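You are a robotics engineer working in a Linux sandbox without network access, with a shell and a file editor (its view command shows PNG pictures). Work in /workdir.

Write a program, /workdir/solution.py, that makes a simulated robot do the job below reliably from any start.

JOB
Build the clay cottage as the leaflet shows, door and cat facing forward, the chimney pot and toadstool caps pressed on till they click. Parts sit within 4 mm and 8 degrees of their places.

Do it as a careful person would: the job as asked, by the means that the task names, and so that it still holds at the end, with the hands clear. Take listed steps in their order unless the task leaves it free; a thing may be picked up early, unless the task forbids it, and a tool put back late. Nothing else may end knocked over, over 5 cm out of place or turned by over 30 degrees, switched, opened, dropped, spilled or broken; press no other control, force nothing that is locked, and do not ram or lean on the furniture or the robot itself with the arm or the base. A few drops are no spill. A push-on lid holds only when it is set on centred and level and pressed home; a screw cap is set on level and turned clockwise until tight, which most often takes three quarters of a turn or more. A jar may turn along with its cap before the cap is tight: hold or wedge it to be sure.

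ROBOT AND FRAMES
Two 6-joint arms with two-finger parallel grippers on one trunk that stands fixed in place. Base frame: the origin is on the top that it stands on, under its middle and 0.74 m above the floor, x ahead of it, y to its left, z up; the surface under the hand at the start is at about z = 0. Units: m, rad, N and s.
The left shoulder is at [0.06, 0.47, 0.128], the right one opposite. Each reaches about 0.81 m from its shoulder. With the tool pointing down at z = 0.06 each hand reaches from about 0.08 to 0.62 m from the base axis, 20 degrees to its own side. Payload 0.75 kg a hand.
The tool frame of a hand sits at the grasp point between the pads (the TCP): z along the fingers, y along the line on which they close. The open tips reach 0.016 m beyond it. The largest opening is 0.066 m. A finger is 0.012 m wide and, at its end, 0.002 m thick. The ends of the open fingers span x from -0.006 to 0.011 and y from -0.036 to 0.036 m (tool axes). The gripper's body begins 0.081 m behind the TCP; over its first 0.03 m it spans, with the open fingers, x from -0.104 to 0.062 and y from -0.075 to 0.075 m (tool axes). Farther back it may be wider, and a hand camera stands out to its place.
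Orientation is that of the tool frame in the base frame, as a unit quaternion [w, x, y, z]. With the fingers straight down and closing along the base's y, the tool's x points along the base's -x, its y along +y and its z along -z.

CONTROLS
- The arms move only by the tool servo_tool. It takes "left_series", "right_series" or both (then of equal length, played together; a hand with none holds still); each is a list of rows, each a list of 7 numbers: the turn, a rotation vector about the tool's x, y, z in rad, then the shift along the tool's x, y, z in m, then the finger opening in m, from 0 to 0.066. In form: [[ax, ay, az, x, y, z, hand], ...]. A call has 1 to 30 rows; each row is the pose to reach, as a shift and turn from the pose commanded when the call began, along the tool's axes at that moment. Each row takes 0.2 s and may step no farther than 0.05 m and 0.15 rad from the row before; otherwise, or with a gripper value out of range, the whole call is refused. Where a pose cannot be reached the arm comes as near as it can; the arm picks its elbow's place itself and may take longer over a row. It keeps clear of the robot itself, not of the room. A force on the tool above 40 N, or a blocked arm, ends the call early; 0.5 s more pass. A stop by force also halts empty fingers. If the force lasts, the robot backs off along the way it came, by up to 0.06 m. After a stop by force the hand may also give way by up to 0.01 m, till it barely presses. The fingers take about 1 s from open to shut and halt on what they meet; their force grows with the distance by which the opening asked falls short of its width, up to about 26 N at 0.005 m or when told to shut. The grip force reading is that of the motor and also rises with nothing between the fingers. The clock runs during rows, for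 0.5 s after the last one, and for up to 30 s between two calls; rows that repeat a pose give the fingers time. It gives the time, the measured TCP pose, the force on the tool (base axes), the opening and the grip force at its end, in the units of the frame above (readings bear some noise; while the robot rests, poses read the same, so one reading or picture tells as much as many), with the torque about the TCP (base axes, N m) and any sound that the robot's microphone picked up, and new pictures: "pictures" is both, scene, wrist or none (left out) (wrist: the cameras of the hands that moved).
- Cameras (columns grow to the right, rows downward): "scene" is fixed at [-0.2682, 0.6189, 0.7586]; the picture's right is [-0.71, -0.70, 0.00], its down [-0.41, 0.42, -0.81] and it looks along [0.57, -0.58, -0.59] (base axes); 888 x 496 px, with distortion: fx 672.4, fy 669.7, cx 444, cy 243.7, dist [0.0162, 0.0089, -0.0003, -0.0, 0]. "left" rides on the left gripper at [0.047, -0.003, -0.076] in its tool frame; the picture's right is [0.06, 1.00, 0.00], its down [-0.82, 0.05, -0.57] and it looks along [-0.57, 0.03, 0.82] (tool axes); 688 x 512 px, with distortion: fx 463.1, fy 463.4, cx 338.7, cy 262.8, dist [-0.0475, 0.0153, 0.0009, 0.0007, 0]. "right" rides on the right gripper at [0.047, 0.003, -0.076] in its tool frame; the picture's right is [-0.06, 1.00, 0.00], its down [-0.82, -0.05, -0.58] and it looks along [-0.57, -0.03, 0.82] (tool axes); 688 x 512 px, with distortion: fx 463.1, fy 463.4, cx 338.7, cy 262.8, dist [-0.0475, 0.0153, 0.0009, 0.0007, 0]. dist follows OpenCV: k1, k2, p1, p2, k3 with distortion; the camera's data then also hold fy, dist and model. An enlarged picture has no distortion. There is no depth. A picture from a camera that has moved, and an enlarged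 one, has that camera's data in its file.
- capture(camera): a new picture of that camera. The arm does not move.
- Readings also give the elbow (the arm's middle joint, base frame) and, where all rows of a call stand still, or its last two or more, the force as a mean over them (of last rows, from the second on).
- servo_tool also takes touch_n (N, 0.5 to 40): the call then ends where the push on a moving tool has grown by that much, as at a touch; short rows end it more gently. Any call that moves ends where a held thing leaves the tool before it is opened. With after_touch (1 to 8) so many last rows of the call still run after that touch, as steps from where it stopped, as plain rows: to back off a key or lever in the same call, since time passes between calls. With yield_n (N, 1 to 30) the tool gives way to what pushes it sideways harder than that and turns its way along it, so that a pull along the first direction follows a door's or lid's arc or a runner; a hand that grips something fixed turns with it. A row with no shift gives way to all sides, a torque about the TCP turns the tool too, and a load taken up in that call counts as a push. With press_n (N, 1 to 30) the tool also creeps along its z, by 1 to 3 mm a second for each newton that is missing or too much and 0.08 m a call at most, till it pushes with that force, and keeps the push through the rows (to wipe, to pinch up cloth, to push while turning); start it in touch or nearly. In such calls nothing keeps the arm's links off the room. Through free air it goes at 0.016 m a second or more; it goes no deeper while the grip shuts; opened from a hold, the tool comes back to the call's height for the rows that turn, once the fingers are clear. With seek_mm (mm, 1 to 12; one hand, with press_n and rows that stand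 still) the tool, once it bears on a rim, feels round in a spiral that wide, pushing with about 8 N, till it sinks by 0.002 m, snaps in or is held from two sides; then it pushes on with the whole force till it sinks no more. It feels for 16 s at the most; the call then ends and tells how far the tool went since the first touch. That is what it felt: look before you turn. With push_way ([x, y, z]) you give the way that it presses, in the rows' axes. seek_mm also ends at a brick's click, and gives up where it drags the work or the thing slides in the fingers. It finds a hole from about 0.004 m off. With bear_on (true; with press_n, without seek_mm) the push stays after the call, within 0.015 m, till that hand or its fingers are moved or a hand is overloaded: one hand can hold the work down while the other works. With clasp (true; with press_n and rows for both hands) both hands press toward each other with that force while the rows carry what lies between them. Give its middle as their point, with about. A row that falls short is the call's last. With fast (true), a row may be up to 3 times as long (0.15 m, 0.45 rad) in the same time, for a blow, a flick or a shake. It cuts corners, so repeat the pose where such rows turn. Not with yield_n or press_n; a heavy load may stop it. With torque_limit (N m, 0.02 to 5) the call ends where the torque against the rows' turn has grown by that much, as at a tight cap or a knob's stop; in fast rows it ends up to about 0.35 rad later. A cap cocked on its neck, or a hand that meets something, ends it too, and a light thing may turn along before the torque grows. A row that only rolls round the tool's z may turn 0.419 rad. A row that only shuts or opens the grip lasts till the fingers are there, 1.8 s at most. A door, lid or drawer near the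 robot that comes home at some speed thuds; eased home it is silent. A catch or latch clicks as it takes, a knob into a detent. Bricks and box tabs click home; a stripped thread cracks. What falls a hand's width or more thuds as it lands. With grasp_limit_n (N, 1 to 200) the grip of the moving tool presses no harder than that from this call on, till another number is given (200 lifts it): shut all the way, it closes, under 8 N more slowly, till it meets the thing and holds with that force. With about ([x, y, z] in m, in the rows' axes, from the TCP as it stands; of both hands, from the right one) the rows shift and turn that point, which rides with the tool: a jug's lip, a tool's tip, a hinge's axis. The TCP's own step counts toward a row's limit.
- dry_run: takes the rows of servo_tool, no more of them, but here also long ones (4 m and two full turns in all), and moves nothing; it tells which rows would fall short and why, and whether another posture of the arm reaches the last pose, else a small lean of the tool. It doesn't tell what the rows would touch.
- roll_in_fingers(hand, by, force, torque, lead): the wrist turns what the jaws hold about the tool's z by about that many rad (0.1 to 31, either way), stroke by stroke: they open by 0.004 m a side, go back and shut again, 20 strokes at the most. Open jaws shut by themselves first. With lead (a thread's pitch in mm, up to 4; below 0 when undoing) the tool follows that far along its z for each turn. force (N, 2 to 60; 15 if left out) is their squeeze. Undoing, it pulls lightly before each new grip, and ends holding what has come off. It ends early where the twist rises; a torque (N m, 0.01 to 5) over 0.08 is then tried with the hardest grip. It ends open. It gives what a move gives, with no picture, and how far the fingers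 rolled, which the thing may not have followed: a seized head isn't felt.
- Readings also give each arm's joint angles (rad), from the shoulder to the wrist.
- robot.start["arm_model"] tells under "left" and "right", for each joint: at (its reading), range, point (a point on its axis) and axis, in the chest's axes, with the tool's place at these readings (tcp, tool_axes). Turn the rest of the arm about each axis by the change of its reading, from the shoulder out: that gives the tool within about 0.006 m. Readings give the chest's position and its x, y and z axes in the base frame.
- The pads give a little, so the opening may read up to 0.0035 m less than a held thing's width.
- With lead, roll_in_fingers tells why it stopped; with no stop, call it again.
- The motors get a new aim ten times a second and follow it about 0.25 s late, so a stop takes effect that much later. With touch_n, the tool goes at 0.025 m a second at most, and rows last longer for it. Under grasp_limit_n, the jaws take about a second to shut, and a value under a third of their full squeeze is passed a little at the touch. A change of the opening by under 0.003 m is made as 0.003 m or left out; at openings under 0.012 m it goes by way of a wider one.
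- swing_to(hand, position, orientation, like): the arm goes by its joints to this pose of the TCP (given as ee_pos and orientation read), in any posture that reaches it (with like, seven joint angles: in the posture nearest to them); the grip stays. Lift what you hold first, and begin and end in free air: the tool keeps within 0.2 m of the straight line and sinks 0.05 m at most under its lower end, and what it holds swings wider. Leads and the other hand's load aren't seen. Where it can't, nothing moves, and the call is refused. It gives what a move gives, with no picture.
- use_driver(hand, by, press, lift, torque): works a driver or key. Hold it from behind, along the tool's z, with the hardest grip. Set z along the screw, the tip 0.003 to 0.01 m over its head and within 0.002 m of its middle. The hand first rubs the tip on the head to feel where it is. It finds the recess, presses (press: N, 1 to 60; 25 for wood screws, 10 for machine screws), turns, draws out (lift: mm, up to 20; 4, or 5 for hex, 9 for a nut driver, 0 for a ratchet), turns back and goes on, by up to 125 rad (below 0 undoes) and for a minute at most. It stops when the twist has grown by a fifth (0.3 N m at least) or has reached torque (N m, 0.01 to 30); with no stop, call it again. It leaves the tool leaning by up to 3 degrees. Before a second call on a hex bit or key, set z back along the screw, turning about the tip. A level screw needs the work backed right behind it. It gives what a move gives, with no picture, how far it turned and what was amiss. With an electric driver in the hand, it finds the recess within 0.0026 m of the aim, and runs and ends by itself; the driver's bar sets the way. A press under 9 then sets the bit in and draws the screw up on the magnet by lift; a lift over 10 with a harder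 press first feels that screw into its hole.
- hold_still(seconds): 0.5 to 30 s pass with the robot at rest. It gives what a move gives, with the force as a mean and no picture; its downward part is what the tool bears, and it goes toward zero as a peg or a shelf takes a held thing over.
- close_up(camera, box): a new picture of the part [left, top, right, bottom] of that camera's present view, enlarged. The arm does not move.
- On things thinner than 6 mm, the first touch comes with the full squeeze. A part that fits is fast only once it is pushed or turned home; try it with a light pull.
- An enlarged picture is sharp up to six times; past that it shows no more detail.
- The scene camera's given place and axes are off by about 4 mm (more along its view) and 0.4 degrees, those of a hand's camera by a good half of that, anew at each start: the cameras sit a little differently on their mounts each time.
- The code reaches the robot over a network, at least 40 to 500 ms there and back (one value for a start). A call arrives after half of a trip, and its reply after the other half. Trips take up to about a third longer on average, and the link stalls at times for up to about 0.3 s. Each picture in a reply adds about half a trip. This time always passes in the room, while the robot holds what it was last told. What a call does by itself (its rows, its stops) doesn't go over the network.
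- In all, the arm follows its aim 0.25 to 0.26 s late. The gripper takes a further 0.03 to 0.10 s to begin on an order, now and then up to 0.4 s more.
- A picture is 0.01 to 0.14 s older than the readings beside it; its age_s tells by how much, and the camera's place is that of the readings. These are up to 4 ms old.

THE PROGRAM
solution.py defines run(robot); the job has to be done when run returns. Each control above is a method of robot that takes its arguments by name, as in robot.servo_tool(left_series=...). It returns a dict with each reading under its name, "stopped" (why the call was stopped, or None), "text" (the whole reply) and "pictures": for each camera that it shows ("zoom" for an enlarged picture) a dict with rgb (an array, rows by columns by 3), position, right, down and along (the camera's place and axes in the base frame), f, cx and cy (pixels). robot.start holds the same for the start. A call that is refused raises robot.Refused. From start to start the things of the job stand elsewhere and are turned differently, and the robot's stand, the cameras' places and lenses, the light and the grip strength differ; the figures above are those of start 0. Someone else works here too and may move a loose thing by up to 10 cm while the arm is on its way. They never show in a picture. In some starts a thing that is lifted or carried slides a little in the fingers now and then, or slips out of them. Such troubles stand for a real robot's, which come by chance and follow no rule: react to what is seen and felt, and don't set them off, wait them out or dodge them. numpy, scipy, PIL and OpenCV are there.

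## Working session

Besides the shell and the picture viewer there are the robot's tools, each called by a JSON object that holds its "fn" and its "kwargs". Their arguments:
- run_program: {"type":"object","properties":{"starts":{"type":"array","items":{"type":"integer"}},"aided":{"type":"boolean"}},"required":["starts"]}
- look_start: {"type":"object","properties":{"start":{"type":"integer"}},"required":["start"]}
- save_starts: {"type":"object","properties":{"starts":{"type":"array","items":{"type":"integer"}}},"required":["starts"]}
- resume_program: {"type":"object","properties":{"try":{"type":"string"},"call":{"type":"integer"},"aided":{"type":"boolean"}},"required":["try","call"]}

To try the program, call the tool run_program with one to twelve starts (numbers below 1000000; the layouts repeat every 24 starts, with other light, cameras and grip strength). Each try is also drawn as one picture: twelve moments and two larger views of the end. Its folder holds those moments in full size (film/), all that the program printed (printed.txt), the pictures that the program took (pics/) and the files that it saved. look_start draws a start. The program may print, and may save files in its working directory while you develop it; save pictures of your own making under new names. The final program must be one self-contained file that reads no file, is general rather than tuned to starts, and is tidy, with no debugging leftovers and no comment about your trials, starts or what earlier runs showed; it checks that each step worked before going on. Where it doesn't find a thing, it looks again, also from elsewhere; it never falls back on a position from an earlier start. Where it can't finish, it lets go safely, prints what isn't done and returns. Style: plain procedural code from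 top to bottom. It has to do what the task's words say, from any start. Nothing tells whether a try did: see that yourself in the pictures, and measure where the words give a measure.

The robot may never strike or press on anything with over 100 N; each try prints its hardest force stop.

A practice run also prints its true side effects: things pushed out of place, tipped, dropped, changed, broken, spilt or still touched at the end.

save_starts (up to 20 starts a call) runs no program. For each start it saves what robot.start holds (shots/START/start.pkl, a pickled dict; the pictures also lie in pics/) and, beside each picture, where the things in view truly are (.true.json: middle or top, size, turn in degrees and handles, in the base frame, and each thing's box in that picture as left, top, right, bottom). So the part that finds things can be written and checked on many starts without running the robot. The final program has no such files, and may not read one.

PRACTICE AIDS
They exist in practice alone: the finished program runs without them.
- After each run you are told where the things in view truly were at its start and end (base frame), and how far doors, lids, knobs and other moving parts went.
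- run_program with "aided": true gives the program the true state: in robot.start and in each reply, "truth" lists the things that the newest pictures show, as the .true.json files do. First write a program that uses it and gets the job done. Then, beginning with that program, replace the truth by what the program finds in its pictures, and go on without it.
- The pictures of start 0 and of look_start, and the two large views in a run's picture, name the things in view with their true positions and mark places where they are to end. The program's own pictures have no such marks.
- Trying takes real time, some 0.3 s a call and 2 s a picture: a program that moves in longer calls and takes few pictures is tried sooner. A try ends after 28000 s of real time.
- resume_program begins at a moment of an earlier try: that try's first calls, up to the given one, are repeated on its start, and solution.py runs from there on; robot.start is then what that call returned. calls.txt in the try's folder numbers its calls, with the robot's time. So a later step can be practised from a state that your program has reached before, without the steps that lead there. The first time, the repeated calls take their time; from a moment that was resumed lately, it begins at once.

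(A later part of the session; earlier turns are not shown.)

View /workdir/v/a.png

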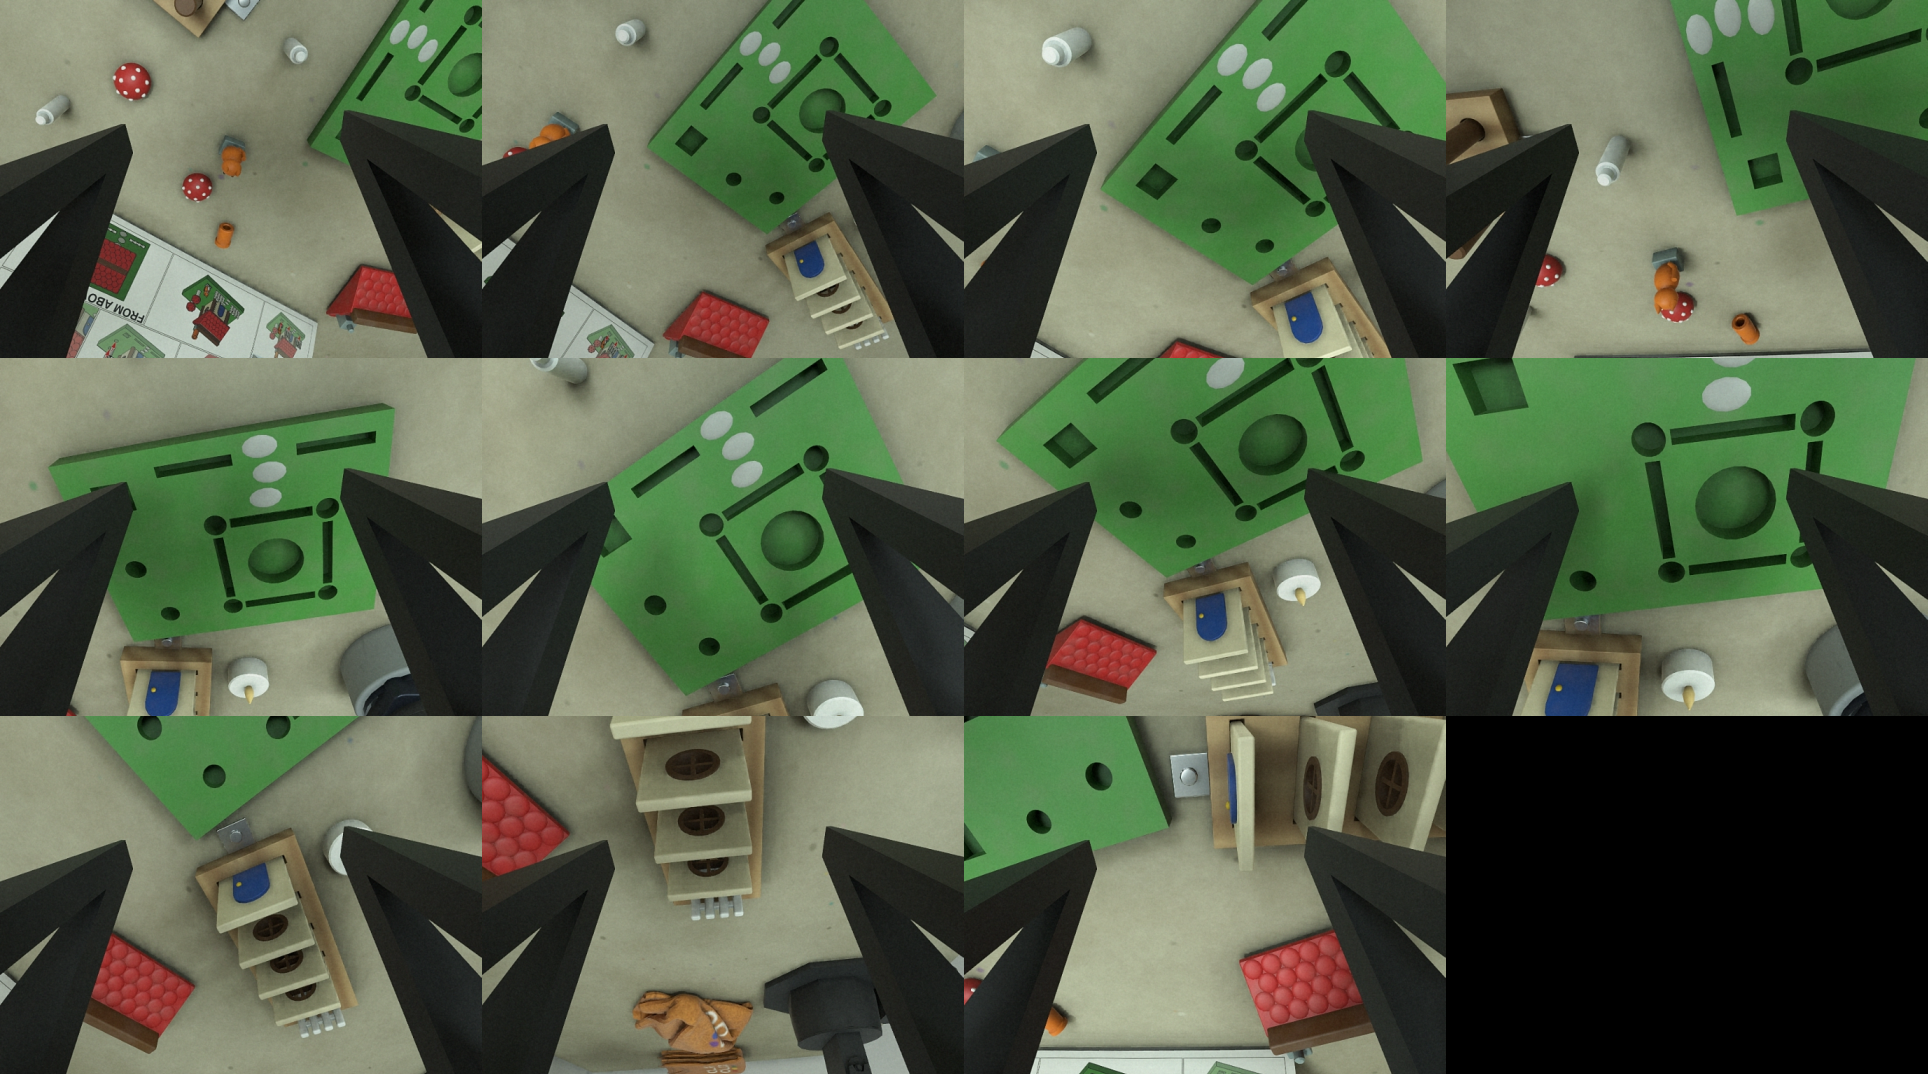

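```bash
mkdir -p /workdir/dev && cd /workdir && cat > dev/kin.py <<'E'
import numpy as np
from scipy.spatial.transform import Rotation as Ro
def qR(q): return Ro.from_quat([q[1],q[2],q[3],q[0]]).as_matrix()
def Rq(R):
    q=Ro.from_matrix(R).as_quat(); return [float(q[3]),float(q[0]),float(q[1]),float(q[2])]
def Rz(a): c,s=np.cos(a),np.sin(a); return np.array([[c,-s,0],[s,c,0],[0,0,1.]])
def Ry(a): c,s=np.cos(a),np.sin(a); return np.array([[c,0,s],[0,1,0],[-s,0,c]])
def Rx(a): c,s=np.cos(a),np.sin(a); return np.array([[1,0,0],[0,c,-s],[0,s,c]])
def T(R=np.eye(3),p=(0,0,0)):
    M=np.eye(4); M[:3,:3]=R; M[:3,3]=p; return M
inv=np.linalg.inv
def rv(R): return Ro.from_matrix(R[:3,:3]).as_rotvec()
SH={'left':np.array([.06,.47,.128]),'right':np.array([.06,-.47,.128])}
SG={'left':np.array([-1,1,1,-1,1,-1.]),'right':np.ones(6)}
UP=np.array([.05955,0,.3]); LU=np.hypot(.05955,.3); AU=np.arctan2(.05955,.3); LF=.3; LH=.1997
def fk(h,q):
    A=Rz(q[0]); B=A@Ry(q[1]+q[2]); R=B@Rz(q[3])@Ry(q[4])@Rz(q[5])
    return T(R,SH[h]+A@Ry(q[1])@UP+B[:,2]*LF+R[:,2]*LH)
def ik(h,M,near=None):
    w=M[:3,3]-M[:3,2]*LH-SH[h]; q0=np.arctan2(w[1],w[0]); r=np.hypot(w[0],w[1]); d=np.hypot(r,w[2])
    c=(d*d-LU*LU-LF*LF)/(2*LU*LF)
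    if abs(c)>1: return None
    e=np.arccos(c); a=np.arctan2(r,w[2])-np.arctan2(LF*np.sin(e),LU+LF*c)
    q1=a-AU; q2=e+AU
    W=(Rz(q0)@Ry(q1+q2)).T@M[:3,:3]
    q4=np.arccos(np.clip(W[2,2],-1,1)); q3=np.arctan2(W[1,2],W[0,2]); q5=np.arctan2(W[2,1],-W[2,0])
    return np.array([q0,q1,q2,q3,q4,q5])
def rq(h,r): return np.array(r[h+'_joint angles'])[[0,1,3,4,5,6]]*SG[h]
def rT(h,r): return T(qR(r[h+'_orientation']),r[h+'_ee_pos'])
def camT(p): 
    R=np.array([p['right'],p['down'],p['along']]).T; U,_,V=np.linalg.svd(R); return T(U@V,p['position'])
def down(yaw,tilt=0): return Rz(np.radians(yaw))@Ry(-np.radians(tilt))@np.diag([-1.,1,-1])
class Arm:
    def __init__(s,robot,h): s.r=robot; s.h=h; s.cmd=T(down(0),robot.start[h+'_ee_pos']); s.w=.066
    def swing(s,M):
        r=s.r.swing_to(hand=s.h,position=list(M[:3,3]),orientation=Rq(M[:3,:3])); s.cmd=M.copy(); return r
    def rows(s,Ms,pics='none',**k):
        I=inv(s.cmd); rows=[list(rv(I@M))+list((I@M)[:3,3])+[s.w] for M in Ms]
        r=s.r.servo_tool(**{s.h+'_series':rows},pictures=pics,**k); s.cmd=Ms[-1].copy(); return r
    def go(s,M,step=.03,hold=0,**k):
        d=M[:3,3]-s.cmd[:3,3]; v=rv(s.cmd[:3,:3].T@M[:3,:3])
        n=int(max(1,np.ceil(np.linalg.norm(d)/step),np.ceil(np.linalg.norm(v)/.12)))
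        Ms=[T(s.cmd[:3,:3]@Ro.from_rotvec(v*(i+1)/n).as_matrix(),s.cmd[:3,3]+d*(i+1)/n) for i in range(n)]+[M]*hold
        while len(Ms)>25: s.rows(Ms[:25]); Ms=Ms[25:]
        return s.rows(Ms,**k)
E
cat > solution.py <<'E'
import sys,pickle; sys.path.insert(0,'/workdir/dev')
from kin import *
def run(robot):
    log=[]; a=Arm(robot,'right'); h='right'
    for M0 in [T(down(60),[.25,-.15,.15]),T(down(0,15),[.25,-.35,.18])]:
        r=a.swing(M0); q0=ik(h,M0); log.append((q0,r))
        for j in range(6):
            st=[.002,.002,.002,.004,.004,.004][j]
            for k in [3,5,6,7,8,9,8,6,4,2,0,-2,-3,-4,-5,-6,0]:
                q=q0.copy(); q[j]+=k*st
                r=a.rows([fk(h,q)]*2); log.append((q,r))
    pickle.dump(log,open('log.pkl','wb'))
    Z=[]
    for p,y,t in [([0.17,-0.1,0.25],13,-30),([0.16,-0.10,0.16],103,-30),([0.16,-0.16,0.12],103,0),([.215,-.05,.1],90,20),([.34,-.23,.10],-20,0),([.38,-.18,.07],0,0),([.22,-.36,.15],45,-10)]:
        r=a.go(T(down(y,t),p),pics='wrist'); Z.append(r)
    pickle.dump(Z,open('Z.pkl','wb'))
    for r in Z:
        for t in r['truth']:
            if 'pot' in t['name'] or 'cap' in t['name']: print(t)
    print({k:v for k,v in Z[0].items() if k not in('pictures','text','truth')})
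E
```

```text
(no output)
```

{"fn": "run_program", "kwargs": {"starts": [0], "aided": true}}

```text
start 0: the program ran to its end; ended at 289 s after 213 calls; force stops 0; side effects: none; picture: runs/006_start0/film.png
truly, at the start (base frame, m): cottage lawn middle [0.162, -0.131, 0.008], turned 13.0 degrees; battery tea light middle [0.14, 0.02, 0.018], turned 72.0 degrees; blue door wall middle [0.215, 0.004, 0.039], turned 0.0 degrees; window wall middle [0.215, 0.039, 0.039], turned 0.0 degrees; window wall middle [0.215, 0.073, 0.039], turned 0.0 degrees; window wall middle [0.215, 0.107, 0.039], turned 0.0 degrees; corner log middle [0.196, -0.346, 0.039], turned -90.0 degrees; corner log middle [0.196, -0.39, 0.039], turned -90.0 degrees; corner log middle [0.244, -0.346, 0.039], turned -90.0 degrees; corner log middle [0.244, -0.39, 0.039], turned -90.0 degrees; cottage roof middle [0.383, 0.071, 0.028], turned -69.0 degrees; toadstool stem middle [0.392, -0.391, 0.023], turned 164.0 degrees; toadstool stem middle [0.221, -0.26, 0.023], turned 39.0 degrees; picket fence middle [0.215, 0.175, 0.024], turned 0.0 degrees; picket fence middle [0.215, 0.141, 0.024], turned 0.0 degrees; cat figure middle [0.329, -0.238, 0.026], turned 105.0 degrees
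truly, at the end (base frame, m): cottage lawn middle [0.084, -0.157, 0.008], turned 13.0 degrees; battery tea light middle [0.14, 0.02, 0.018], turned 72.0 degrees; blue door wall middle [0.215, 0.004, 0.039], turned 0.0 degrees; window wall middle [0.215, 0.039, 0.039], turned 0.0 degrees; window wall middle [0.215, 0.073, 0.039], turned 0.0 degrees; window wall middle [0.215, 0.107, 0.039], turned 0.0 degrees; corner log middle [0.196, -0.346, 0.039], turned -90.0 degrees; corner log middle [0.196, -0.39, 0.039], turned -90.0 degrees; corner log middle [0.244, -0.346, 0.039], turned -90.0 degrees; corner log middle [0.244, -0.39, 0.039], turned -90.0 degrees; cottage roof middle [0.383, 0.071, 0.028], turned -69.0 degrees; toadstool stem middle [0.392, -0.391, 0.023], turned 164.0 degrees; toadstool stem middle [0.221, -0.26, 0.023], turned 39.0 degrees; picket fence middle [0.215, 0.175, 0.024], turned 0.0 degrees; picket fence middle [0.215, 0.141, 0.024], turned 0.0 degrees; cat figure middle [0.329, -0.238, 0.026], turned 105.0 degrees
{'stopped': None, 'clock': 271.2, 'left_ee_pos': [0.3965, 0.4692, 0.2716], 'left_orientation': [-0.009, 0.0, 1.0, 0.0], 'left_wrist_force': [0.5, -0.2, -0.3], 'left_moment': [-0.02, 0.02, -0.03], 'left_grip_width': 0.0659, 'left_gripper_force': 0.0, 'left_joint angles': [0.002, -0.056, 0.0, 1.491, 0.0, 1.726, 0.002], 'left_elbow': [0.1031, 0.4699, 0.431], 'right_ee_pos': [0.1706, -0.1026, 0.2438], 'right_orientation': [-0.258, -0.107, 0.959, -0.036], 'right_wrist_force': [-3.2, -6.5, -3.7], 'right_moment': [0.07, -0.1, -0.04], 'right_grip_width': 0.0659, 'right_gripper_force': 0.1, 'right_joint angles': [1.084, 0.297, 0.0, 1.211, 0.417, 1.974, 0.96], 'right_elbow': [0.1279, -0.342, 0.398], "right joints allow a turn about the tool's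 z of": [2.094, -4.014], 'chest position': [-0.0001, 0.0, 0.128], 'chest axes': [[1.0, 0.0, 0.0], [0.0, 1.0, 0.0], [0.0, 0.0, 1.0]]}
```

```bash
cd /workdir; python3 -c "import matplotlib; print(matplotlib.__version__)"; cat > /tmp/j.py <<'E'
import sys,pickle; sys.path.insert(0,'/workdir/dev')
from kin import *
np.set_printoptions(linewidth=200,precision=1,suppress=True)
L=pickle.load(open('runs/006_start0/log.pkl','rb'))
i=0
for blk in range(2):
    q0,r=L[i]; i+=1
    print('swing err',(ik('right',rT('right',r))-q0)*1000,(rq('right',r)-q0)*1000)
    for j in range(6):
        S=L[i:i+17]; i+=17
        if blk==0 and j in (0,3): print('cmd ',np.array([(q-q0)[j]*1000 for q,r in S]))
        print('j',j,np.array([(rq('right',r)-q0)[j]*1000 for q,r in S]))
        if j<3: print('  ik',np.array([(ik('right',rT('right',r))-q0)[j]*1000 for q,r in S]))
    print('end',(rq('right',r:=S[-1][1])-q0)*1000)
E
python3 /tmp/j.py; python3 -c "
import pickle
Z=pickle.load(open('runs/006_start0/Z.pkl','rb'))
for r in Z: print([(t['name'],t['centre']) for t in r['truth']][:3])
print(Z[0]['truth'][0])"
```

```text
swing err [-2.6  0.9 11.6  0.7  0.9  1.7] [-4.   2.2 11.6  0.   1.6  2.2]
cmd  [  6.  10.  12.  14.  16.  18.  16.  12.   8.   4.   0.  -4.  -6.  -8. -10. -12.   0.]
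j 0 [  3.   5.   7.   9.  12.  12.  12.  10.   9.   7.   0.  -4.  -4.  -7. -10. -10.   0.]
  ik [  4.2   5.6   7.    8.2  10.7  10.8  10.8  11.1   7.9   6.2   0.4  -2.5  -2.7  -7.3 -10.1 -10.3  -0.3]
j 1 [ 9.2 13.2 13.2 14.2 23.2 23.2 23.2 25.2 23.2 23.2 23.2 21.2 20.2 16.2 16.2 13.2 13.2]
  ik [ 9.9 12.9 13.  12.8 22.7 23.2 23.5 23.8 24.  24.1 22.7 20.2 19.7 16.8 16.2 12.6 12.6]
j 2 [ 6.6  9.6 11.6 11.6 20.6 20.6 21.6 21.6 16.6 14.6  4.6  2.6  0.6  0.6 -2.4 -4.4  2.6]
  ik [ 6.6  9.2 10.4 12.6 19.6 20.4 21.2 21.5 15.  14.7  6.4  4.   0.3 -1.1 -3.4 -4.6  4.8]
cmd  [ 12.  20.  24.  28.  32.  36.  32.  24.  16.   8.   0.  -8. -12. -16. -20. -24.   0.]
j 3 [ 10.  12.  23.  23.  31.  31.  31.  28.  19.  12.   0.  -5.  -7. -10. -12. -16.  -5.]
j 4 [  8.6  15.6  15.6  22.6  29.6  33.6  33.6  28.6  22.6  17.6   5.6   0.6  -5.4 -13.4 -13.4 -22.4  -3.4]
j 5 [  7.2  10.2  22.2  29.2  29.2  29.2  29.2  22.2  22.2  12.2   2.2  -8.8  -8.8  -8.8 -17.8 -24.8   0.2]
end [ 0.  13.2  4.6 -3.   0.6  0.2]
swing err [ 9.2 11.  -1.6 -1.4  6.9  5.7] [ 9.4 12.2 -0.6 -2.1  6.5  5.6]
j 0 [  6.4   6.4   8.4   8.4   9.4  11.4  11.4  11.4   9.4   4.4  -2.6  -4.6 -11.6 -11.6 -12.6 -14.6  -7.6]
  ik [  5.5   7.1   8.4   8.1   9.8  12.6  12.6  12.6   9.8   3.5  -3.3  -4.1  -9.1  -8.9 -12.5 -14.3  -9.5]
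j 1 [ 5.2 12.2 15.2 15.2 15.2 17.2 17.2 17.2 17.2 17.2 12.2 12.2 10.2  3.2  1.2  1.2  5.2]
  ik [ 4.8 10.2 14.8 15.  14.9 18.5 18.8 18.8 18.7 17.9 12.  11.2  9.6  3.1  2.   1.9  5. ]
j 2 [ 8.4 12.4 12.4 15.4 17.4 20.4 22.4 20.4 20.4 17.4 12.4  6.4  5.4  5.4  3.4  3.4  3.4]
  ik [ 8.9 11.8 12.6 15.9 16.7 20.9 21.2 21.1 21.2 19.  13.6  8.5  6.6  4.5  3.9  2.6  2.9]
j 3 [  8.9  17.9  27.9  27.9  27.9  38.9  38.9  32.9  17.9  11.9   6.9  -2.1  -7.1  -7.1 -10.1 -14.1   1.9]
j 4 [  8.5  22.5  22.5  25.5  27.5  32.5  32.5  32.5  24.5  11.5  10.5   3.5  -9.5 -10.5 -10.5 -21.5  -3.5]
j 5 [  0.6  17.6  17.6  17.6  19.6  19.6  19.6  21.6  19.6  -1.4  -1.4 -15.4 -15.4 -24.4 -24.4 -24.4  -5.4]
end [ 1.4  5.2  5.4 -0.1  4.5 -5.4]
[('cottage lawn', [0.162, -0.131, 0.008]), ('battery tea light', [0.14, 0.02, 0.018]), ('blue door wall', [0.215, 0.004, 0.039])]
[('cottage lawn', [0.162, -0.131, 0.008]), ('battery tea light', [0.14, 0.02, 0.018]), ('blue door wall', [0.215, 0.004, 0.039])]
[('cottage lawn', [0.162, -0.131, 0.008]), ('battery tea light', [0.14, 0.02, 0.018]), ('blue door wall', [0.215, 0.004, 0.039])]
[('cottage lawn', [0.162, -0.132, 0.008]), ('battery tea light', [0.14, 0.02, 0.018]), ('blue door wall', [0.215, 0.004, 0.039])]
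[('cottage lawn', [0.084, -0.157, 0.008]), ('battery tea light', [0.14, 0.02, 0.018]), ('blue door wall', [0.215, 0.004, 0.039])]
[('cottage lawn', [0.084, -0.157, 0.008]), ('battery tea light', [0.14, 0.02, 0.018]), ('blue door wall', [0.215, 0.004, 0.039])]
[('cottage lawn', [0.084, -0.157, 0.008]), ('battery tea light', [0.14, 0.02, 0.018]), ('blue door wall', [0.215, 0.004, 0.039])]
{'name': 'cottage lawn', 'centre': [0.162, -0.131, 0.008], 'size': [0.196, 0.152, 0.016], 'yaw': 13.0, 'tilt': 0, 'foot_top_z': [0.0, 0.016]}Traceback (most recent call last):
  File "<string>", line 1, in <module>
    import matplotlib; print(matplotlib.__version__)
    ^^^^^^^^^^^^^^^^^
ModuleNotFoundError: No module named 'matplotlib'
```

```bash
cd /workdir; cat > solution.py <<'E'
import sys,pickle,time; sys.path.insert(0,'/workdir/dev')
from kin import *
def run(robot):
    log={}; a=Arm(robot,'right'); h='right'; rng=np.random.default_rng(0); t0=time.time()
    M0=T(down(60),[.28,-.15,.15]); a.swing(M0); q0=ik(h,M0)
    A=np.array([1,1,1,1.5,1.5,1.5])
    styles={'one':[.025,.025,0],'lin3':[.025,.025,.017,.008,0],'lin8':[.024,.024]+list(np.linspace(.021,0,8)),
      'ease':[.025,.025,.012,.005,.002,.001,0],
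      'dith':list(.02*np.linspace(1,0,21)*(-1)**np.arange(21)),
      'dith2':list(.012*np.linspace(1,0,13)*(-1)**np.arange(13)),
      'dithc':[.008,-.008]*6+[0],
      'over':[.025,.025,.008,-.008,0]}
    for name,s in styles.items():
        for n in range(14):
            q=q0+rng.uniform(-.004,.004,6)
            r=a.rows([fk(h,q+A*k) for k in s]); 
            r2=robot.hold_still(seconds=1.5) if n<3 else r
            log.setdefault(name,[]).append((q,r,r2))
    pickle.dump(log,open('log.pkl','wb')); print(time.time()-t0)
E
cat > /tmp/j.py <<'E'
import sys,pickle,glob; sys.path.insert(0,'/workdir/dev')
from kin import *
np.set_printoptions(linewidth=200,precision=1,suppress=True)
L=pickle.load(open(sorted(glob.glob('runs/*/log.pkl'))[-1],'rb'))
for k,S in L.items():
    E=np.array([(ik('right',rT('right',r))-q)*1000 for q,r,_ in S]); P=np.array([(rT('right',r)-fk('right',q))[:3,3]*1000 for q,r,_ in S])
    print(k.ljust(6),'mean',E.mean(0),'sd',E.std(0),'pos sd',P.std(0),'creep',np.abs([(rT('right',r)-rT('right',r2))[:3,3]*1000 for q,r,r2 in S]).max(0))
E
```

```text
(no output)
```

{"fn": "run_program", "kwargs": {"starts": [0]}}

```text
start 0: the program crashed; ended at 151 s after 70 calls; force stops 0; side effects: none; picture: runs/007_start0/film.png
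truly, at the start (base frame, m): cottage lawn middle [0.162, -0.131, 0.008], turned 13.0 degrees; battery tea light middle [0.14, 0.02, 0.018], turned 72.0 degrees; blue door wall middle [0.215, 0.004, 0.039], turned 0.0 degrees; window wall middle [0.215, 0.039, 0.039], turned 0.0 degrees; window wall middle [0.215, 0.073, 0.039], turned 0.0 degrees; window wall middle [0.215, 0.107, 0.039], turned 0.0 degrees; corner log middle [0.196, -0.346, 0.039], turned -90.0 degrees; corner log middle [0.196, -0.39, 0.039], turned -90.0 degrees; corner log middle [0.244, -0.346, 0.039], turned -90.0 degrees; corner log middle [0.244, -0.39, 0.039], turned -90.0 degrees; cottage roof middle [0.383, 0.071, 0.028], turned -69.0 degrees; toadstool stem middle [0.392, -0.391, 0.023], turned 164.0 degrees; toadstool stem middle [0.221, -0.26, 0.023], turned 39.0 degrees; picket fence middle [0.215, 0.175, 0.024], turned 0.0 degrees; picket fence middle [0.215, 0.141, 0.024], turned 0.0 degrees; cat figure middle [0.329, -0.238, 0.026], turned 105.0 degrees
truly, at the end (base frame, m): cottage lawn middle [0.162, -0.131, 0.008], turned 13.0 degrees; battery tea light middle [0.14, 0.02, 0.018], turned 72.0 degrees; blue door wall middle [0.215, 0.004, 0.039], turned 0.0 degrees; window wall middle [0.215, 0.039, 0.039], turned 0.0 degrees; window wall middle [0.215, 0.073, 0.039], turned 0.0 degrees; window wall middle [0.215, 0.107, 0.039], turned 0.0 degrees; corner log middle [0.196, -0.346, 0.039], turned -90.0 degrees; corner log middle [0.196, -0.39, 0.039], turned -90.0 degrees; corner log middle [0.244, -0.346, 0.039], turned -90.0 degrees; corner log middle [0.244, -0.39, 0.039], turned -90.0 degrees; cottage roof middle [0.383, 0.071, 0.028], turned -69.0 degrees; toadstool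 stem middle [0.221, -0.26, 0.023], turned 39.0 degrees; picket fence middle [0.215, 0.175, 0.024], turned 0.0 degrees; picket fence middle [0.215, 0.141, 0.024], turned 0.0 degrees; cat figure middle [0.329, -0.238, 0.026], turned 105.0 degrees; chimney pot middle [0.421, -0.173, 0.009], turned -154.0 degrees
Traceback (most recent call last):
  File "solution.py", line 16, in run
    r=a.rows([fk(h,q+A*k) for k in s]);
  File "/workdir/dev/kin.py", line 39, in rows
    r=s.r.servo_tool(**{s.h+'_series':rows},pictures=pics,**k); s.cmd=Ms[-1].copy(); return r
Refused: row 2 steps farther than a row can; nothing moved
```

```bash
cd /workdir; python3 /tmp/j.py
```

```text
Traceback (most recent call last):
  File "/tmp/j.py", line 5, in <module>
    for k,S in L.items():
               ^^^^^^^
AttributeError: 'list' object has no attribute 'items'
```

```bash
cd /workdir; sed -i 's/A=np.array(\[1,1,1,1.5,1.5,1.5\])/A=np.array([1,-1,1,1.3,-1.3,1.3])/' solution.py
```

```text
(no output)
```

{"fn": "run_program", "kwargs": {"starts": [0]}}

```text
start 0: the program ran to its end; ended at 377 s after 137 calls; force stops 0; side effects: none; picture: runs/008_start0/film.png
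truly, at the start (base frame, m): cottage lawn middle [0.162, -0.131, 0.008], turned 13.0 degrees; battery tea light middle [0.14, 0.02, 0.018], turned 72.0 degrees; blue door wall middle [0.215, 0.004, 0.039], turned 0.0 degrees; window wall middle [0.215, 0.039, 0.039], turned 0.0 degrees; window wall middle [0.215, 0.073, 0.039], turned 0.0 degrees; window wall middle [0.215, 0.107, 0.039], turned 0.0 degrees; corner log middle [0.196, -0.346, 0.039], turned -90.0 degrees; corner log middle [0.196, -0.39, 0.039], turned -90.0 degrees; corner log middle [0.244, -0.346, 0.039], turned -90.0 degrees; corner log middle [0.244, -0.39, 0.039], turned -90.0 degrees; cottage roof middle [0.383, 0.071, 0.028], turned -69.0 degrees; toadstool stem middle [0.392, -0.391, 0.023], turned 164.0 degrees; toadstool stem middle [0.221, -0.26, 0.023], turned 39.0 degrees; picket fence middle [0.215, 0.175, 0.024], turned 0.0 degrees; picket fence middle [0.215, 0.141, 0.024], turned 0.0 degrees; cat figure middle [0.329, -0.238, 0.026], turned 105.0 degrees
truly, at the end (base frame, m): cottage lawn middle [0.162, -0.131, 0.008], turned 13.0 degrees; battery tea light middle [0.14, 0.02, 0.018], turned 72.0 degrees; blue door wall middle [0.215, 0.004, 0.039], turned 0.0 degrees; window wall middle [0.215, 0.039, 0.039], turned 0.0 degrees; window wall middle [0.215, 0.073, 0.039], turned 0.0 degrees; window wall middle [0.215, 0.107, 0.039], turned 0.0 degrees; corner log middle [0.196, -0.346, 0.039], turned -90.0 degrees; corner log middle [0.196, -0.39, 0.039], turned -90.0 degrees; corner log middle [0.244, -0.346, 0.039], turned -90.0 degrees; corner log middle [0.244, -0.39, 0.039], turned -90.0 degrees; cottage roof middle [0.383, 0.071, 0.028], turned -69.0 degrees; toadstool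 stem middle [0.221, -0.26, 0.023], turned 39.0 degrees; picket fence middle [0.215, 0.175, 0.024], turned 0.0 degrees; picket fence middle [0.215, 0.141, 0.024], turned 0.0 degrees; cat figure middle [0.329, -0.238, 0.026], turned 105.0 degrees; chimney pot middle [0.421, -0.173, 0.009], turned -154.0 degrees
203.37656664848328
```

```bash
cd /workdir; python3 /tmp/j.py
```

```text
one    mean [ 0.8  4.2 14.8  1.2 -4.5  3.5] sd [3.2 3.1 3.4 2.8 2.9 3.6] pos sd [0.8 0.8 0.7] creep [0.5 0.3 0.3]
lin3   mean [ 1.5  2.6 17.4  2.7 -5.3  2.4] sd [2.  2.2 3.5 1.9 3.9 3.4] pos sd [0.7 0.7 0.5] creep [0.4 0.3 0.4]
lin8   mean [ 1.5  2.8 15.3  2.3 -3.1  3.5] sd [1.5 2.  4.3 2.5 4.7 2.3] pos sd [0.4 0.5 0.7] creep [0.3 0.2 0.2]
ease   mean [ 0.3  3.4 15.3  4.9 -5.1  0.8] sd [2.  2.7 3.1 3.2 2.8 2.9] pos sd [0.5 0.7 0.5] creep [0.4 0.2 0.2]
dith   mean [-0.7 11.9  6.8  0.1  0.2  0. ] sd [1.8 2.3 2.1 1.7 1.8 2.7] pos sd [0.5 0.7 0.8] creep [0.2 0.2 0.4]
dith2  mean [-1.3 11.3  7.3 -0.2  0.3 -0.2] sd [1.9 1.7 2.6 1.9 1.7 2.5] pos sd [0.6 0.6 0.9] creep [0.1 0.2 0.1]
dithc  mean [-2.6 11.9  7.6 -2.4  1.3 -2.5] sd [1.6 1.8 1.8 1.1 2.2 2.3] pos sd [0.7 0.6 0.6] creep [0.2 0.2 0.2]
over   mean [-3.6  7.4 11.5 -1.5  1.7 -3.5] sd [2.  1.8 3.6 1.7 2.7 4.1] pos sd [0.6 0.8 0.7] creep [0.2 0.4 0.3]
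```

```bash
cd /workdir; python3 -c "
import pickle,cv2,numpy as np
Z=pickle.load(open('runs/006_start0/Z.pkl','rb'))
im=[r['pictures']['right']['rgb'][:,:,::-1] for r in Z]
cv2.imwrite('v/a.png',np.vstack([np.hstack(im[0:2]),np.hstack(im[4:6])]))
"
```

```text
(no output)
```

View /workdir/v/a.png

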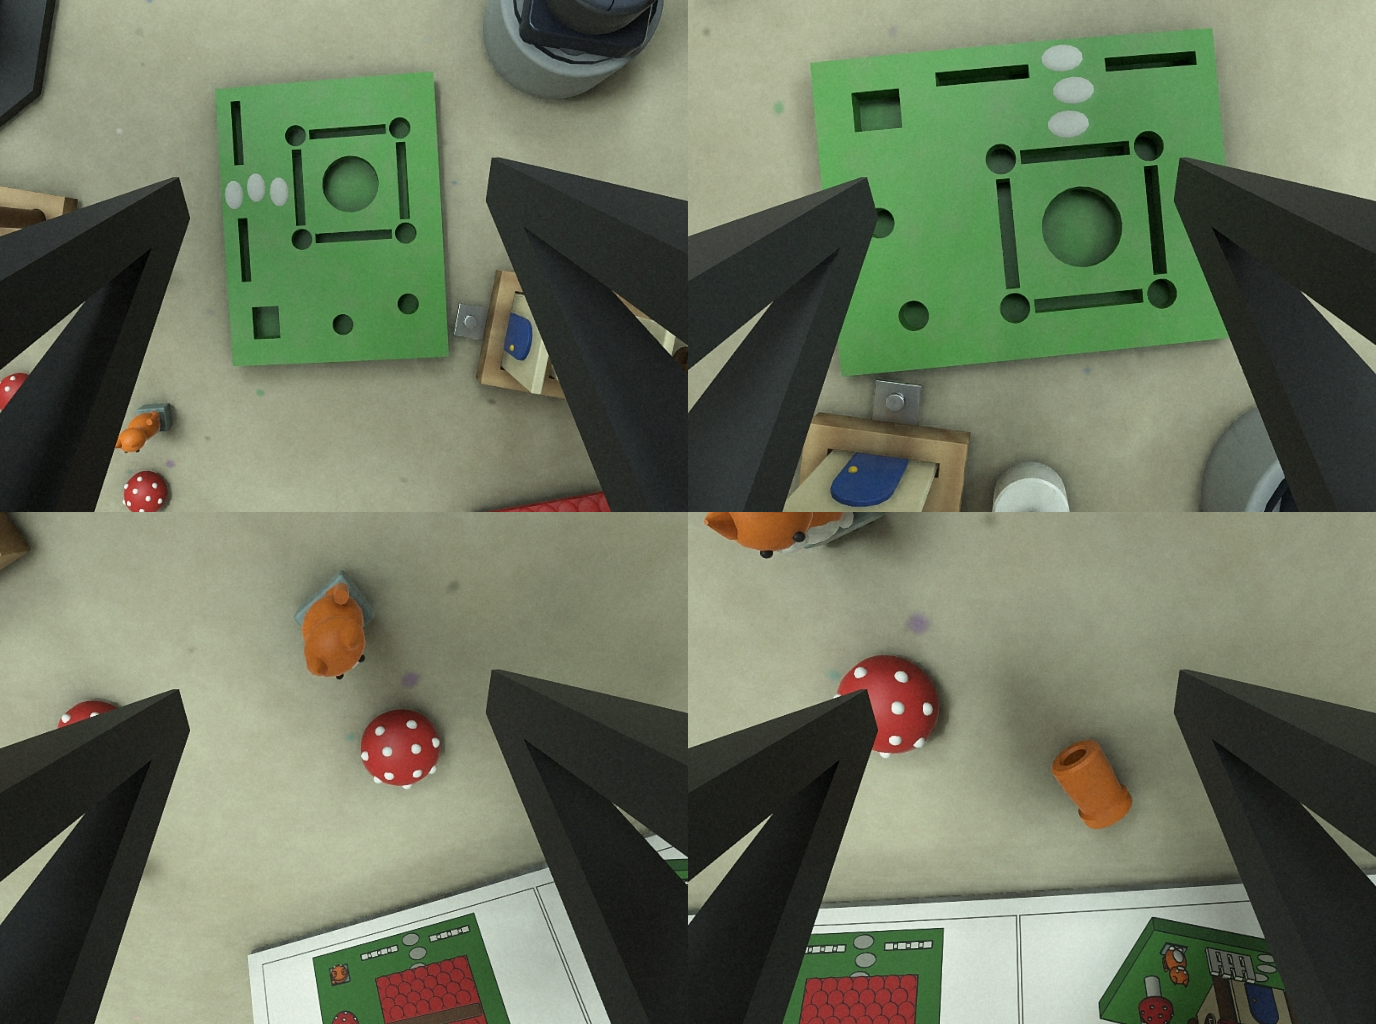

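```bash
cd /workdir; cat > /tmp/r.py <<'E'
import pickle,cv2,numpy as np
Z=pickle.load(open('runs/006_start0/Z.pkl','rb'))
p=Z[0]['pictures']['right']; K=np.array([[p['f'],0,p['cx']],[0,p['fy'],p['cy']],[0,0,1]])
im=cv2.undistort(p['rgb'],K,p['dist'])
g=im[...,1].astype(float)-0.5*(im[...,0].astype(float)+im[...,2])
c=cv2.undistortPoints(np.float32([[[233,366],[216,89],[434,72],[448,356]]]),K,p['dist'],P=K)[0]
lines=[]
for i in range(4):
    a,b=c[i],c[(i+1)%4]; d=(b-a)/np.linalg.norm(b-a); n=np.array([-d[1],d[0]]); pts=[]
    for t in np.linspace(.05,.95,60):
        s=np.arange(-4,4.01,.1); u=(a+(b-a)*t+s[:,None]*n).astype(np.float32)
        v=cv2.remap(g.astype(np.float32),u[None,:,0],u[None,:,1],1)[0]
        k=np.argmin(abs(v-(v[:10].mean()+v[-10:].mean())/2)); pts.append(u[k])
    vx,vy,x,y=cv2.fitLine(np.array(pts),cv2.DIST_HUBER,0,.01,.01)[:,0]; lines.append(np.cross([x,y,1],[x+vx,y+vy,1]))
C=[np.cross(lines[i-1],lines[i]) for i in range(4)]; C=np.float32([q[:2]/q[2] for q in C]); print(C)
S=6; W=np.float32([[98,-76],[-98,-76],[-98,76],[98,76]]); px=lambda w:np.float32([(w[:,0]+105)*S,(82-w[:,1])*S]).T
H=cv2.getPerspectiveTransform(C,px(W)); o=cv2.warpPerspective(im,H,(210*S,164*S),flags=cv2.INTER_CUBIC)
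G=o[...,1].astype(np.float32); bg=cv2.medianBlur(o[...,1],255).astype(np.float32)
for name,m in (('dark',G<bg*.72),('white',o[...,2]>125)):
  m=m.astype(np.uint8); m[:45]=0;m[-45:]=0;m[:,:50]=0;m[:,-50:]=0
  for k in cv2.findContours(m,0,1)[0]:
    if cv2.contourArea(k)>2000:
        k=k[:,0]; x=k[:,0]/S-105;y=82-k[:,1]/S; lo=np.percentile(x,3),np.percentile(y,3);hi=np.percentile(x,97),np.percentile(y,97)
        print(name,np.round([(lo[0]+hi[0])/2,(lo[1]+hi[1])/2,hi[0]-lo[0],hi[1]-lo[1]],1))
cv2.imwrite('v/a.png',cv2.resize(o[:,:,::-1],None,fx=.6,fy=.6))
E
python3 /tmp/r.py
```

```text
Traceback (most recent call last):
  File "/tmp/r.py", line 9, in <module>
    a,b=c[i],c[(i+1)%4]; d=(b-a)/np.linalg.norm(b-a); n=np.array([-d[1],d[0]]); pts=[]
             ~^^^^^^^^^
IndexError: index 1 is out of bounds for axis 0 with size 1
```

```bash
cd /workdir; sed -i "s/P=K)\[0\]/P=K).reshape(-1,2)/" /tmp/r.py; python3 /tmp/r.py
```

```text
[[232.11069 366.17755]
 [213.04494  86.9225 ]
 [433.73584  68.92295]
 [448.53912 356.41895]]
dark [-66.1 -62.   44.8   7. ]
dark [ 15.9 -62.   44.8   7. ]
dark [ 67.9 -50.   22.8  19. ]
dark [-25.2 -21.1  53.    6.8]
dark [ 10.9 -21.   14.5  14.3]
dark [-61.2 -21.1  14.4  14.5]
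dark [71.9  4.  14.6 14.3]
dark [-26.7  14.7  34.8  37.3]
dark [-61.1  15.    6.8  53. ]
dark [10.9 15.   6.8 53. ]
dark [-25.2  50.9  52.7   6.8]
dark [59.8 50.  14.3 14.3]
dark [-61.3  50.8  14.3  14.7]
dark [10.9 51.  14.2 14.7]
white [-23.3 -67.2  19.   11.8]
white [-27.3 -51.1  19.   12.2]
white [-23.2 -35.   19.2  12.3]
```

```bash
cd /workdir; cat > solution.py <<'E'
import sys,pickle,time; sys.path.insert(0,'/workdir/dev')
from kin import *
import cv2
def run(robot):
    a=Arm(robot,'right'); h='right'; rng=np.random.default_rng(int(abs(robot.start['right_ee_pos'][0])*1e4)); t0=time.time()
    F=[]; b=Arm(robot,'left')
    b.swing(T(down(-30),[.25,.35,.15]))
    for w in [.066,.045,.03,.014,0]:
        b.w=w; F.append(b.rows([b.cmd]*4,pics='wrist'))
    p=robot.start['pictures']['scene']; c=inv(camT(p))@np.array([.25,.35,.2,1]); u=c[:2]/c[2]*p['f']+[p['cx'],p['cy']]
    try: F.append(robot.close_up(camera='scene',box=[int(max(0,u[0]-130)),int(u[1]-90),int(u[0]+130),int(u[1]+90)]))
    except robot.Refused as e: print(e)
    pickle.dump(F,open('F.pkl','wb'))
    lawn=[t for t in robot.start['truth'] if 'lawn' in t['name']][0]; Z=[]; c=np.array(lawn['centre'])
    a.swing(T(down(50),[c[0]-.03,c[1]-.05,.18]))
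    while len(Z)<36:
        R=Rz(rng.uniform(-.35,.35)+1)@Rx(rng.normal()*.25)@Ry(rng.normal()*.25)@np.diag([-1.,1,-1])@Rz(rng.uniform(-2.4,2.4))
        aim=c+[*rng.uniform(-.04,.04,2),0]; d=R@np.array([-.35,0,.94]); pc=aim-d*rng.uniform(.17,.28)
        M=T(R,pc-R@[.047,0,-.076]); q=ik(h,M)
        if q is None or M[2,3]<.09 or M[0,3]>.36 or M[0,3]<.13 or abs(q[3])>1.3 or not .3<q[4]<2.1 or abs(q[5])>2.8 or R[2,2]>-.85 or q[2]<.4: continue
        q0=ik(h,a.cmd); n=int(np.abs(q-q0).sum()/.13)+2
        Ms=[fk(h,q0+(q-q0)*(i+1)/n) for i in range(n)]
        if min(m[2,3] for m in Ms)<.085 or n>29: continue
        r=a.rows(Ms+[M],pics='wrist'); Z.append((M,r))
        for t in r['truth']:
            if 'lawn' in t['name']: c=np.array(t['centre'])
    pickle.dump(Z,open('Z.pkl','wb')); print(time.time()-t0)
E
```

```text
(no output)
```

{"fn": "run_program", "kwargs": {"starts": [2,7,10], "aided": true}}

```text
start 2: the program ran to its end; ended at 180 s after 44 calls; force stops 0; side effects: none; picture: runs/009_start2/film.png
truly, at the start (base frame, m): cottage lawn middle [0.267, -0.117, 0.008], turned -86.0 degrees; battery tea light middle [0.349, 0.201, 0.018], turned 86.0 degrees; blue door wall middle [0.215, 0.054, 0.039], turned 0.0 degrees; window wall middle [0.215, 0.089, 0.039], turned 0.0 degrees; window wall middle [0.215, 0.123, 0.039], turned 0.0 degrees; window wall middle [0.215, 0.157, 0.039], turned 0.0 degrees; corner log middle [0.196, -0.296, 0.039], turned -90.0 degrees; corner log middle [0.196, -0.34, 0.039], turned -90.0 degrees; corner log middle [0.244, -0.296, 0.039], turned -90.0 degrees; corner log middle [0.244, -0.34, 0.039], turned -90.0 degrees; cottage roof middle [0.355, 0.062, 0.028], turned -78.0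 degrees; toadstool stem middle [-0.01, -0.246, 0.023], turned 115.0 degrees; toadstool stem middle [0.406, -0.224, 0.023], turned -111.0 degrees; picket fence middle [0.215, 0.225, 0.024], turned 0.0 degrees; picket fence middle [0.215, 0.191, 0.024], turned 0.0 degrees; cat figure middle [0.331, -0.32, 0.026], turned -19.0 degrees
truly, at the end (base frame, m): cottage lawn middle [0.267, -0.117, 0.008], turned -86.0 degrees; battery tea light middle [0.349, 0.201, 0.018], turned 86.0 degrees; blue door wall middle [0.215, 0.054, 0.039], turned 0.0 degrees; window wall middle [0.215, 0.089, 0.039], turned 0.0 degrees; window wall middle [0.215, 0.123, 0.039], turned 0.0 degrees; window wall middle [0.215, 0.157, 0.039], turned 0.0 degrees; corner log middle [0.196, -0.296, 0.039], turned -90.0 degrees; corner log middle [0.196, -0.34, 0.039], turned -90.0 degrees; corner log middle [0.244, -0.296, 0.039], turned -90.0 degrees; corner log middle [0.244, -0.34, 0.039], turned -90.0 degrees; cottage roof middle [0.355, 0.062, 0.028], turned -78.0 degrees; toadstool stem middle [-0.01, -0.246, 0.023], turned 115.0 degrees; toadstool stem middle [0.406, -0.224, 0.023], turned -111.0 degrees; picket fence middle [0.215, 0.225, 0.024], turned 0.0 degrees; picket fence middle [0.215, 0.191, 0.024], turned 0.0 degrees; cat figure middle [0.331, -0.32, 0.026], turned -19.0 degrees
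126.17820692062378

start 7: the program ran to its end; ended at 188 s after 44 calls; force stops 0; side effects: none; picture: runs/009_start7/film.png
truly, at the start (base frame, m): cottage lawn middle [0.286, -0.109, 0.008], turned -89.0 degrees; battery tea light middle [0.493, 0.159, 0.018], turned 115.0 degrees; blue door wall middle [0.265, 0.054, 0.039], turned 0.0 degrees; window wall middle [0.265, 0.089, 0.039], turned 0.0 degrees; window wall middle [0.265, 0.123, 0.039], turned 0.0 degrees; window wall middle [0.265, 0.157, 0.039], turned 0.0 degrees; corner log middle [0.246, -0.296, 0.039], turned -90.0 degrees; corner log middle [0.246, -0.34, 0.039], turned -90.0 degrees; corner log middle [0.294, -0.296, 0.039], turned -90.0 degrees; corner log middle [0.294, -0.34, 0.039], turned -90.0 degrees; cottage roof middle [0.387, 0.089, 0.028], turned -83.0 degrees; toadstool stem middle [0.325, -0.444, 0.023], turned -18.0 degrees; toadstool stem middle [0.429, -0.263, 0.023], turned 114.0 degrees; cat figure middle [0.44, -0.097, 0.026], turned -175.0 degrees; chimney pot middle [0.401, -0.215, 0.009], turned -127.0 degrees; toadstool cap middle [0.401, -0.443, 0.009], turned 150.0 degrees
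truly, at the end (base frame, m): cottage lawn middle [0.222, -0.095, 0.008], turned -88.0 degrees; blue door wall middle [0.265, 0.054, 0.039], turned 0.0 degrees; window wall middle [0.265, 0.089, 0.039], turned 0.0 degrees; window wall middle [0.265, 0.123, 0.039], turned 0.0 degrees; window wall middle [0.265, 0.157, 0.039], turned 0.0 degrees; corner log middle [0.294, -0.296, 0.039], turned -90.0 degrees; corner log middle [0.294, -0.34, 0.039], turned -90.0 degrees; cottage roof middle [0.387, 0.089, 0.028], turned -83.0 degrees; toadstool stem middle [0.325, -0.444, 0.023], turned -18.0 degrees; toadstool stem middle [0.429, -0.263, 0.023], turned 114.0 degrees; picket fence middle [0.265, 0.225, 0.024], turned 0.0 degrees; picket fence middle [0.265, 0.191, 0.024], turned 0.0 degrees; cat figure middle [0.44, -0.097, 0.026], turned -175.0 degrees; chimney pot middle [0.401, -0.215, 0.009], turned -127.0 degrees; toadstool cap middle [0.401, -0.443, 0.009], turned 150.0 degrees; toadstool cap middle [0.166, -0.338, 0.009], turned -108.0 degrees
512 is not a number from 0 to 496
124.5081262588501

start 10: the program ran to its end; ended at 184 s after 44 calls; force stops 0; side effects: none; picture: runs/009_start10/film.png
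truly, at the start (base frame, m): cottage lawn middle [0.317, -0.099, 0.008], turned 90.0 degrees; battery tea light middle [0.108, 0.156, 0.018], turned 131.0 degrees; blue door wall middle [0.215, 0.054, 0.039], turned 0.0 degrees; window wall middle [0.215, 0.089, 0.039], turned 0.0 degrees; window wall middle [0.215, 0.123, 0.039], turned 0.0 degrees; window wall middle [0.215, 0.157, 0.039], turned 0.0 degrees; corner log middle [0.196, -0.296, 0.039], turned -90.0 degrees; corner log middle [0.196, -0.34, 0.039], turned -90.0 degrees; corner log middle [0.244, -0.296, 0.039], turned -90.0 degrees; corner log middle [0.244, -0.34, 0.039], turned -90.0 degrees; cottage roof middle [0.366, 0.199, 0.028], turned 112.0 degrees; toadstool stem middle [0.131, -0.154, 0.023], turned 32.0 degrees; toadstool stem middle [0.319, -0.293, 0.023], turned 64.0 degrees; picket fence middle [0.215, 0.225, 0.024], turned 0.0 degrees; picket fence middle [0.215, 0.191, 0.024], turned 0.0 degrees; cat figure middle [0.381, -0.249, 0.026], turned -89.0 degrees
truly, at the end (base frame, m): cottage lawn middle [0.317, -0.099, 0.008], turned 90.0 degrees; battery tea light middle [0.108, 0.156, 0.018], turned 131.0 degrees; blue door wall middle [0.215, 0.054, 0.039], turned 0.0 degrees; window wall middle [0.215, 0.089, 0.039], turned 0.0 degrees; window wall middle [0.215, 0.123, 0.039], turned 0.0 degrees; window wall middle [0.215, 0.157, 0.039], turned 0.0 degrees; corner log middle [0.196, -0.296, 0.039], turned -90.0 degrees; corner log middle [0.196, -0.34, 0.039], turned -90.0 degrees; corner log middle [0.244, -0.296, 0.039], turned -90.0 degrees; corner log middle [0.244, -0.34, 0.039], turned -90.0 degrees; cottage roof middle [0.366, 0.199, 0.028], turned 112.0 degrees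; toadstool stem middle [0.131, -0.154, 0.023], turned 32.0 degrees; toadstool stem middle [0.319, -0.293, 0.023], turned 64.0 degrees; picket fence middle [0.215, 0.225, 0.024], turned 0.0 degrees; picket fence middle [0.215, 0.191, 0.024], turned 0.0 degrees; cat figure middle [0.381, -0.249, 0.026], turned -89.0 degrees
129.34972858428955
```

```bash
cd /workdir; ls runs; python3 -c "
import pickle,cv2,numpy as np,glob
F=pickle.load(open(glob.glob('runs/*start7/F.pkl')[-1],'rb'))
im=[r['pictures']['left']['rgb'][:,:,::-1] for r in F[:5]]+[cv2.resize(F[5]['pictures']['zoom']['rgb'][:,:,::-1],(688,386))]
im[5]=np.vstack([im[5],np.zeros((126,688,3),np.uint8)])
print([r['left_grip_width'] for r in F[:5]])
cv2.imwrite('v/a.png',(255*(np.vstack([np.hstack(im[0:3]),np.hstack(im[3:6])])/255.)**.6).astype(np.uint8))
"
```

```text
002_start1
004_start0
005_start0
006_start0
007_start0
008_start0
009_start10
009_start2
009_start7Traceback (most recent call last):
  File "<string>", line 4, in <module>
    im=[r['pictures']['left']['rgb'][:,:,::-1] for r in F[:5]]+[cv2.resize(F[5]['pictures']['zoom']['rgb'][:,:,::-1],(688,386))]
                                                                           ~^^^
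IndexError: list index out of range
```

View /workdir/v/a.png

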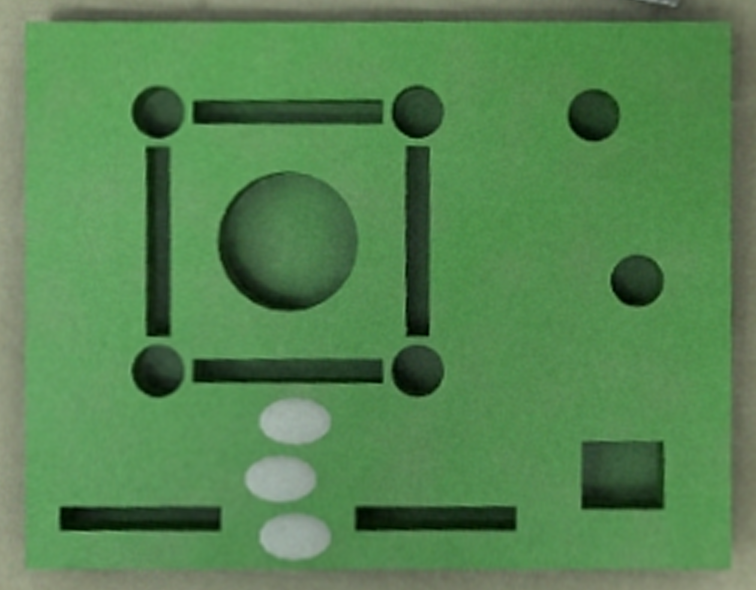

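```bash
cd /workdir; python3 -c "
import pickle,cv2,numpy as np,glob
F=pickle.load(open(glob.glob('runs/*start10/F.pkl')[-1],'rb'))
im=[r['pictures']['left']['rgb'][:,:,::-1] for r in F[:5]]+[F[5]['pictures']['zoom']['rgb'][:,100:788,::-1]]
im[5]=np.vstack([im[5],np.zeros((14,688,3),np.uint8)])
print([r['left_grip_width'] for r in F[:5]])
cv2.imwrite('v/a.png',(255*(np.vstack([np.hstack(im[0:3]),np.hstack(im[3:6])])/255.)**.6).astype(np.uint8))
"
```

```text
[0.066, 0.045, 0.03, 0.014, 0.0]
```

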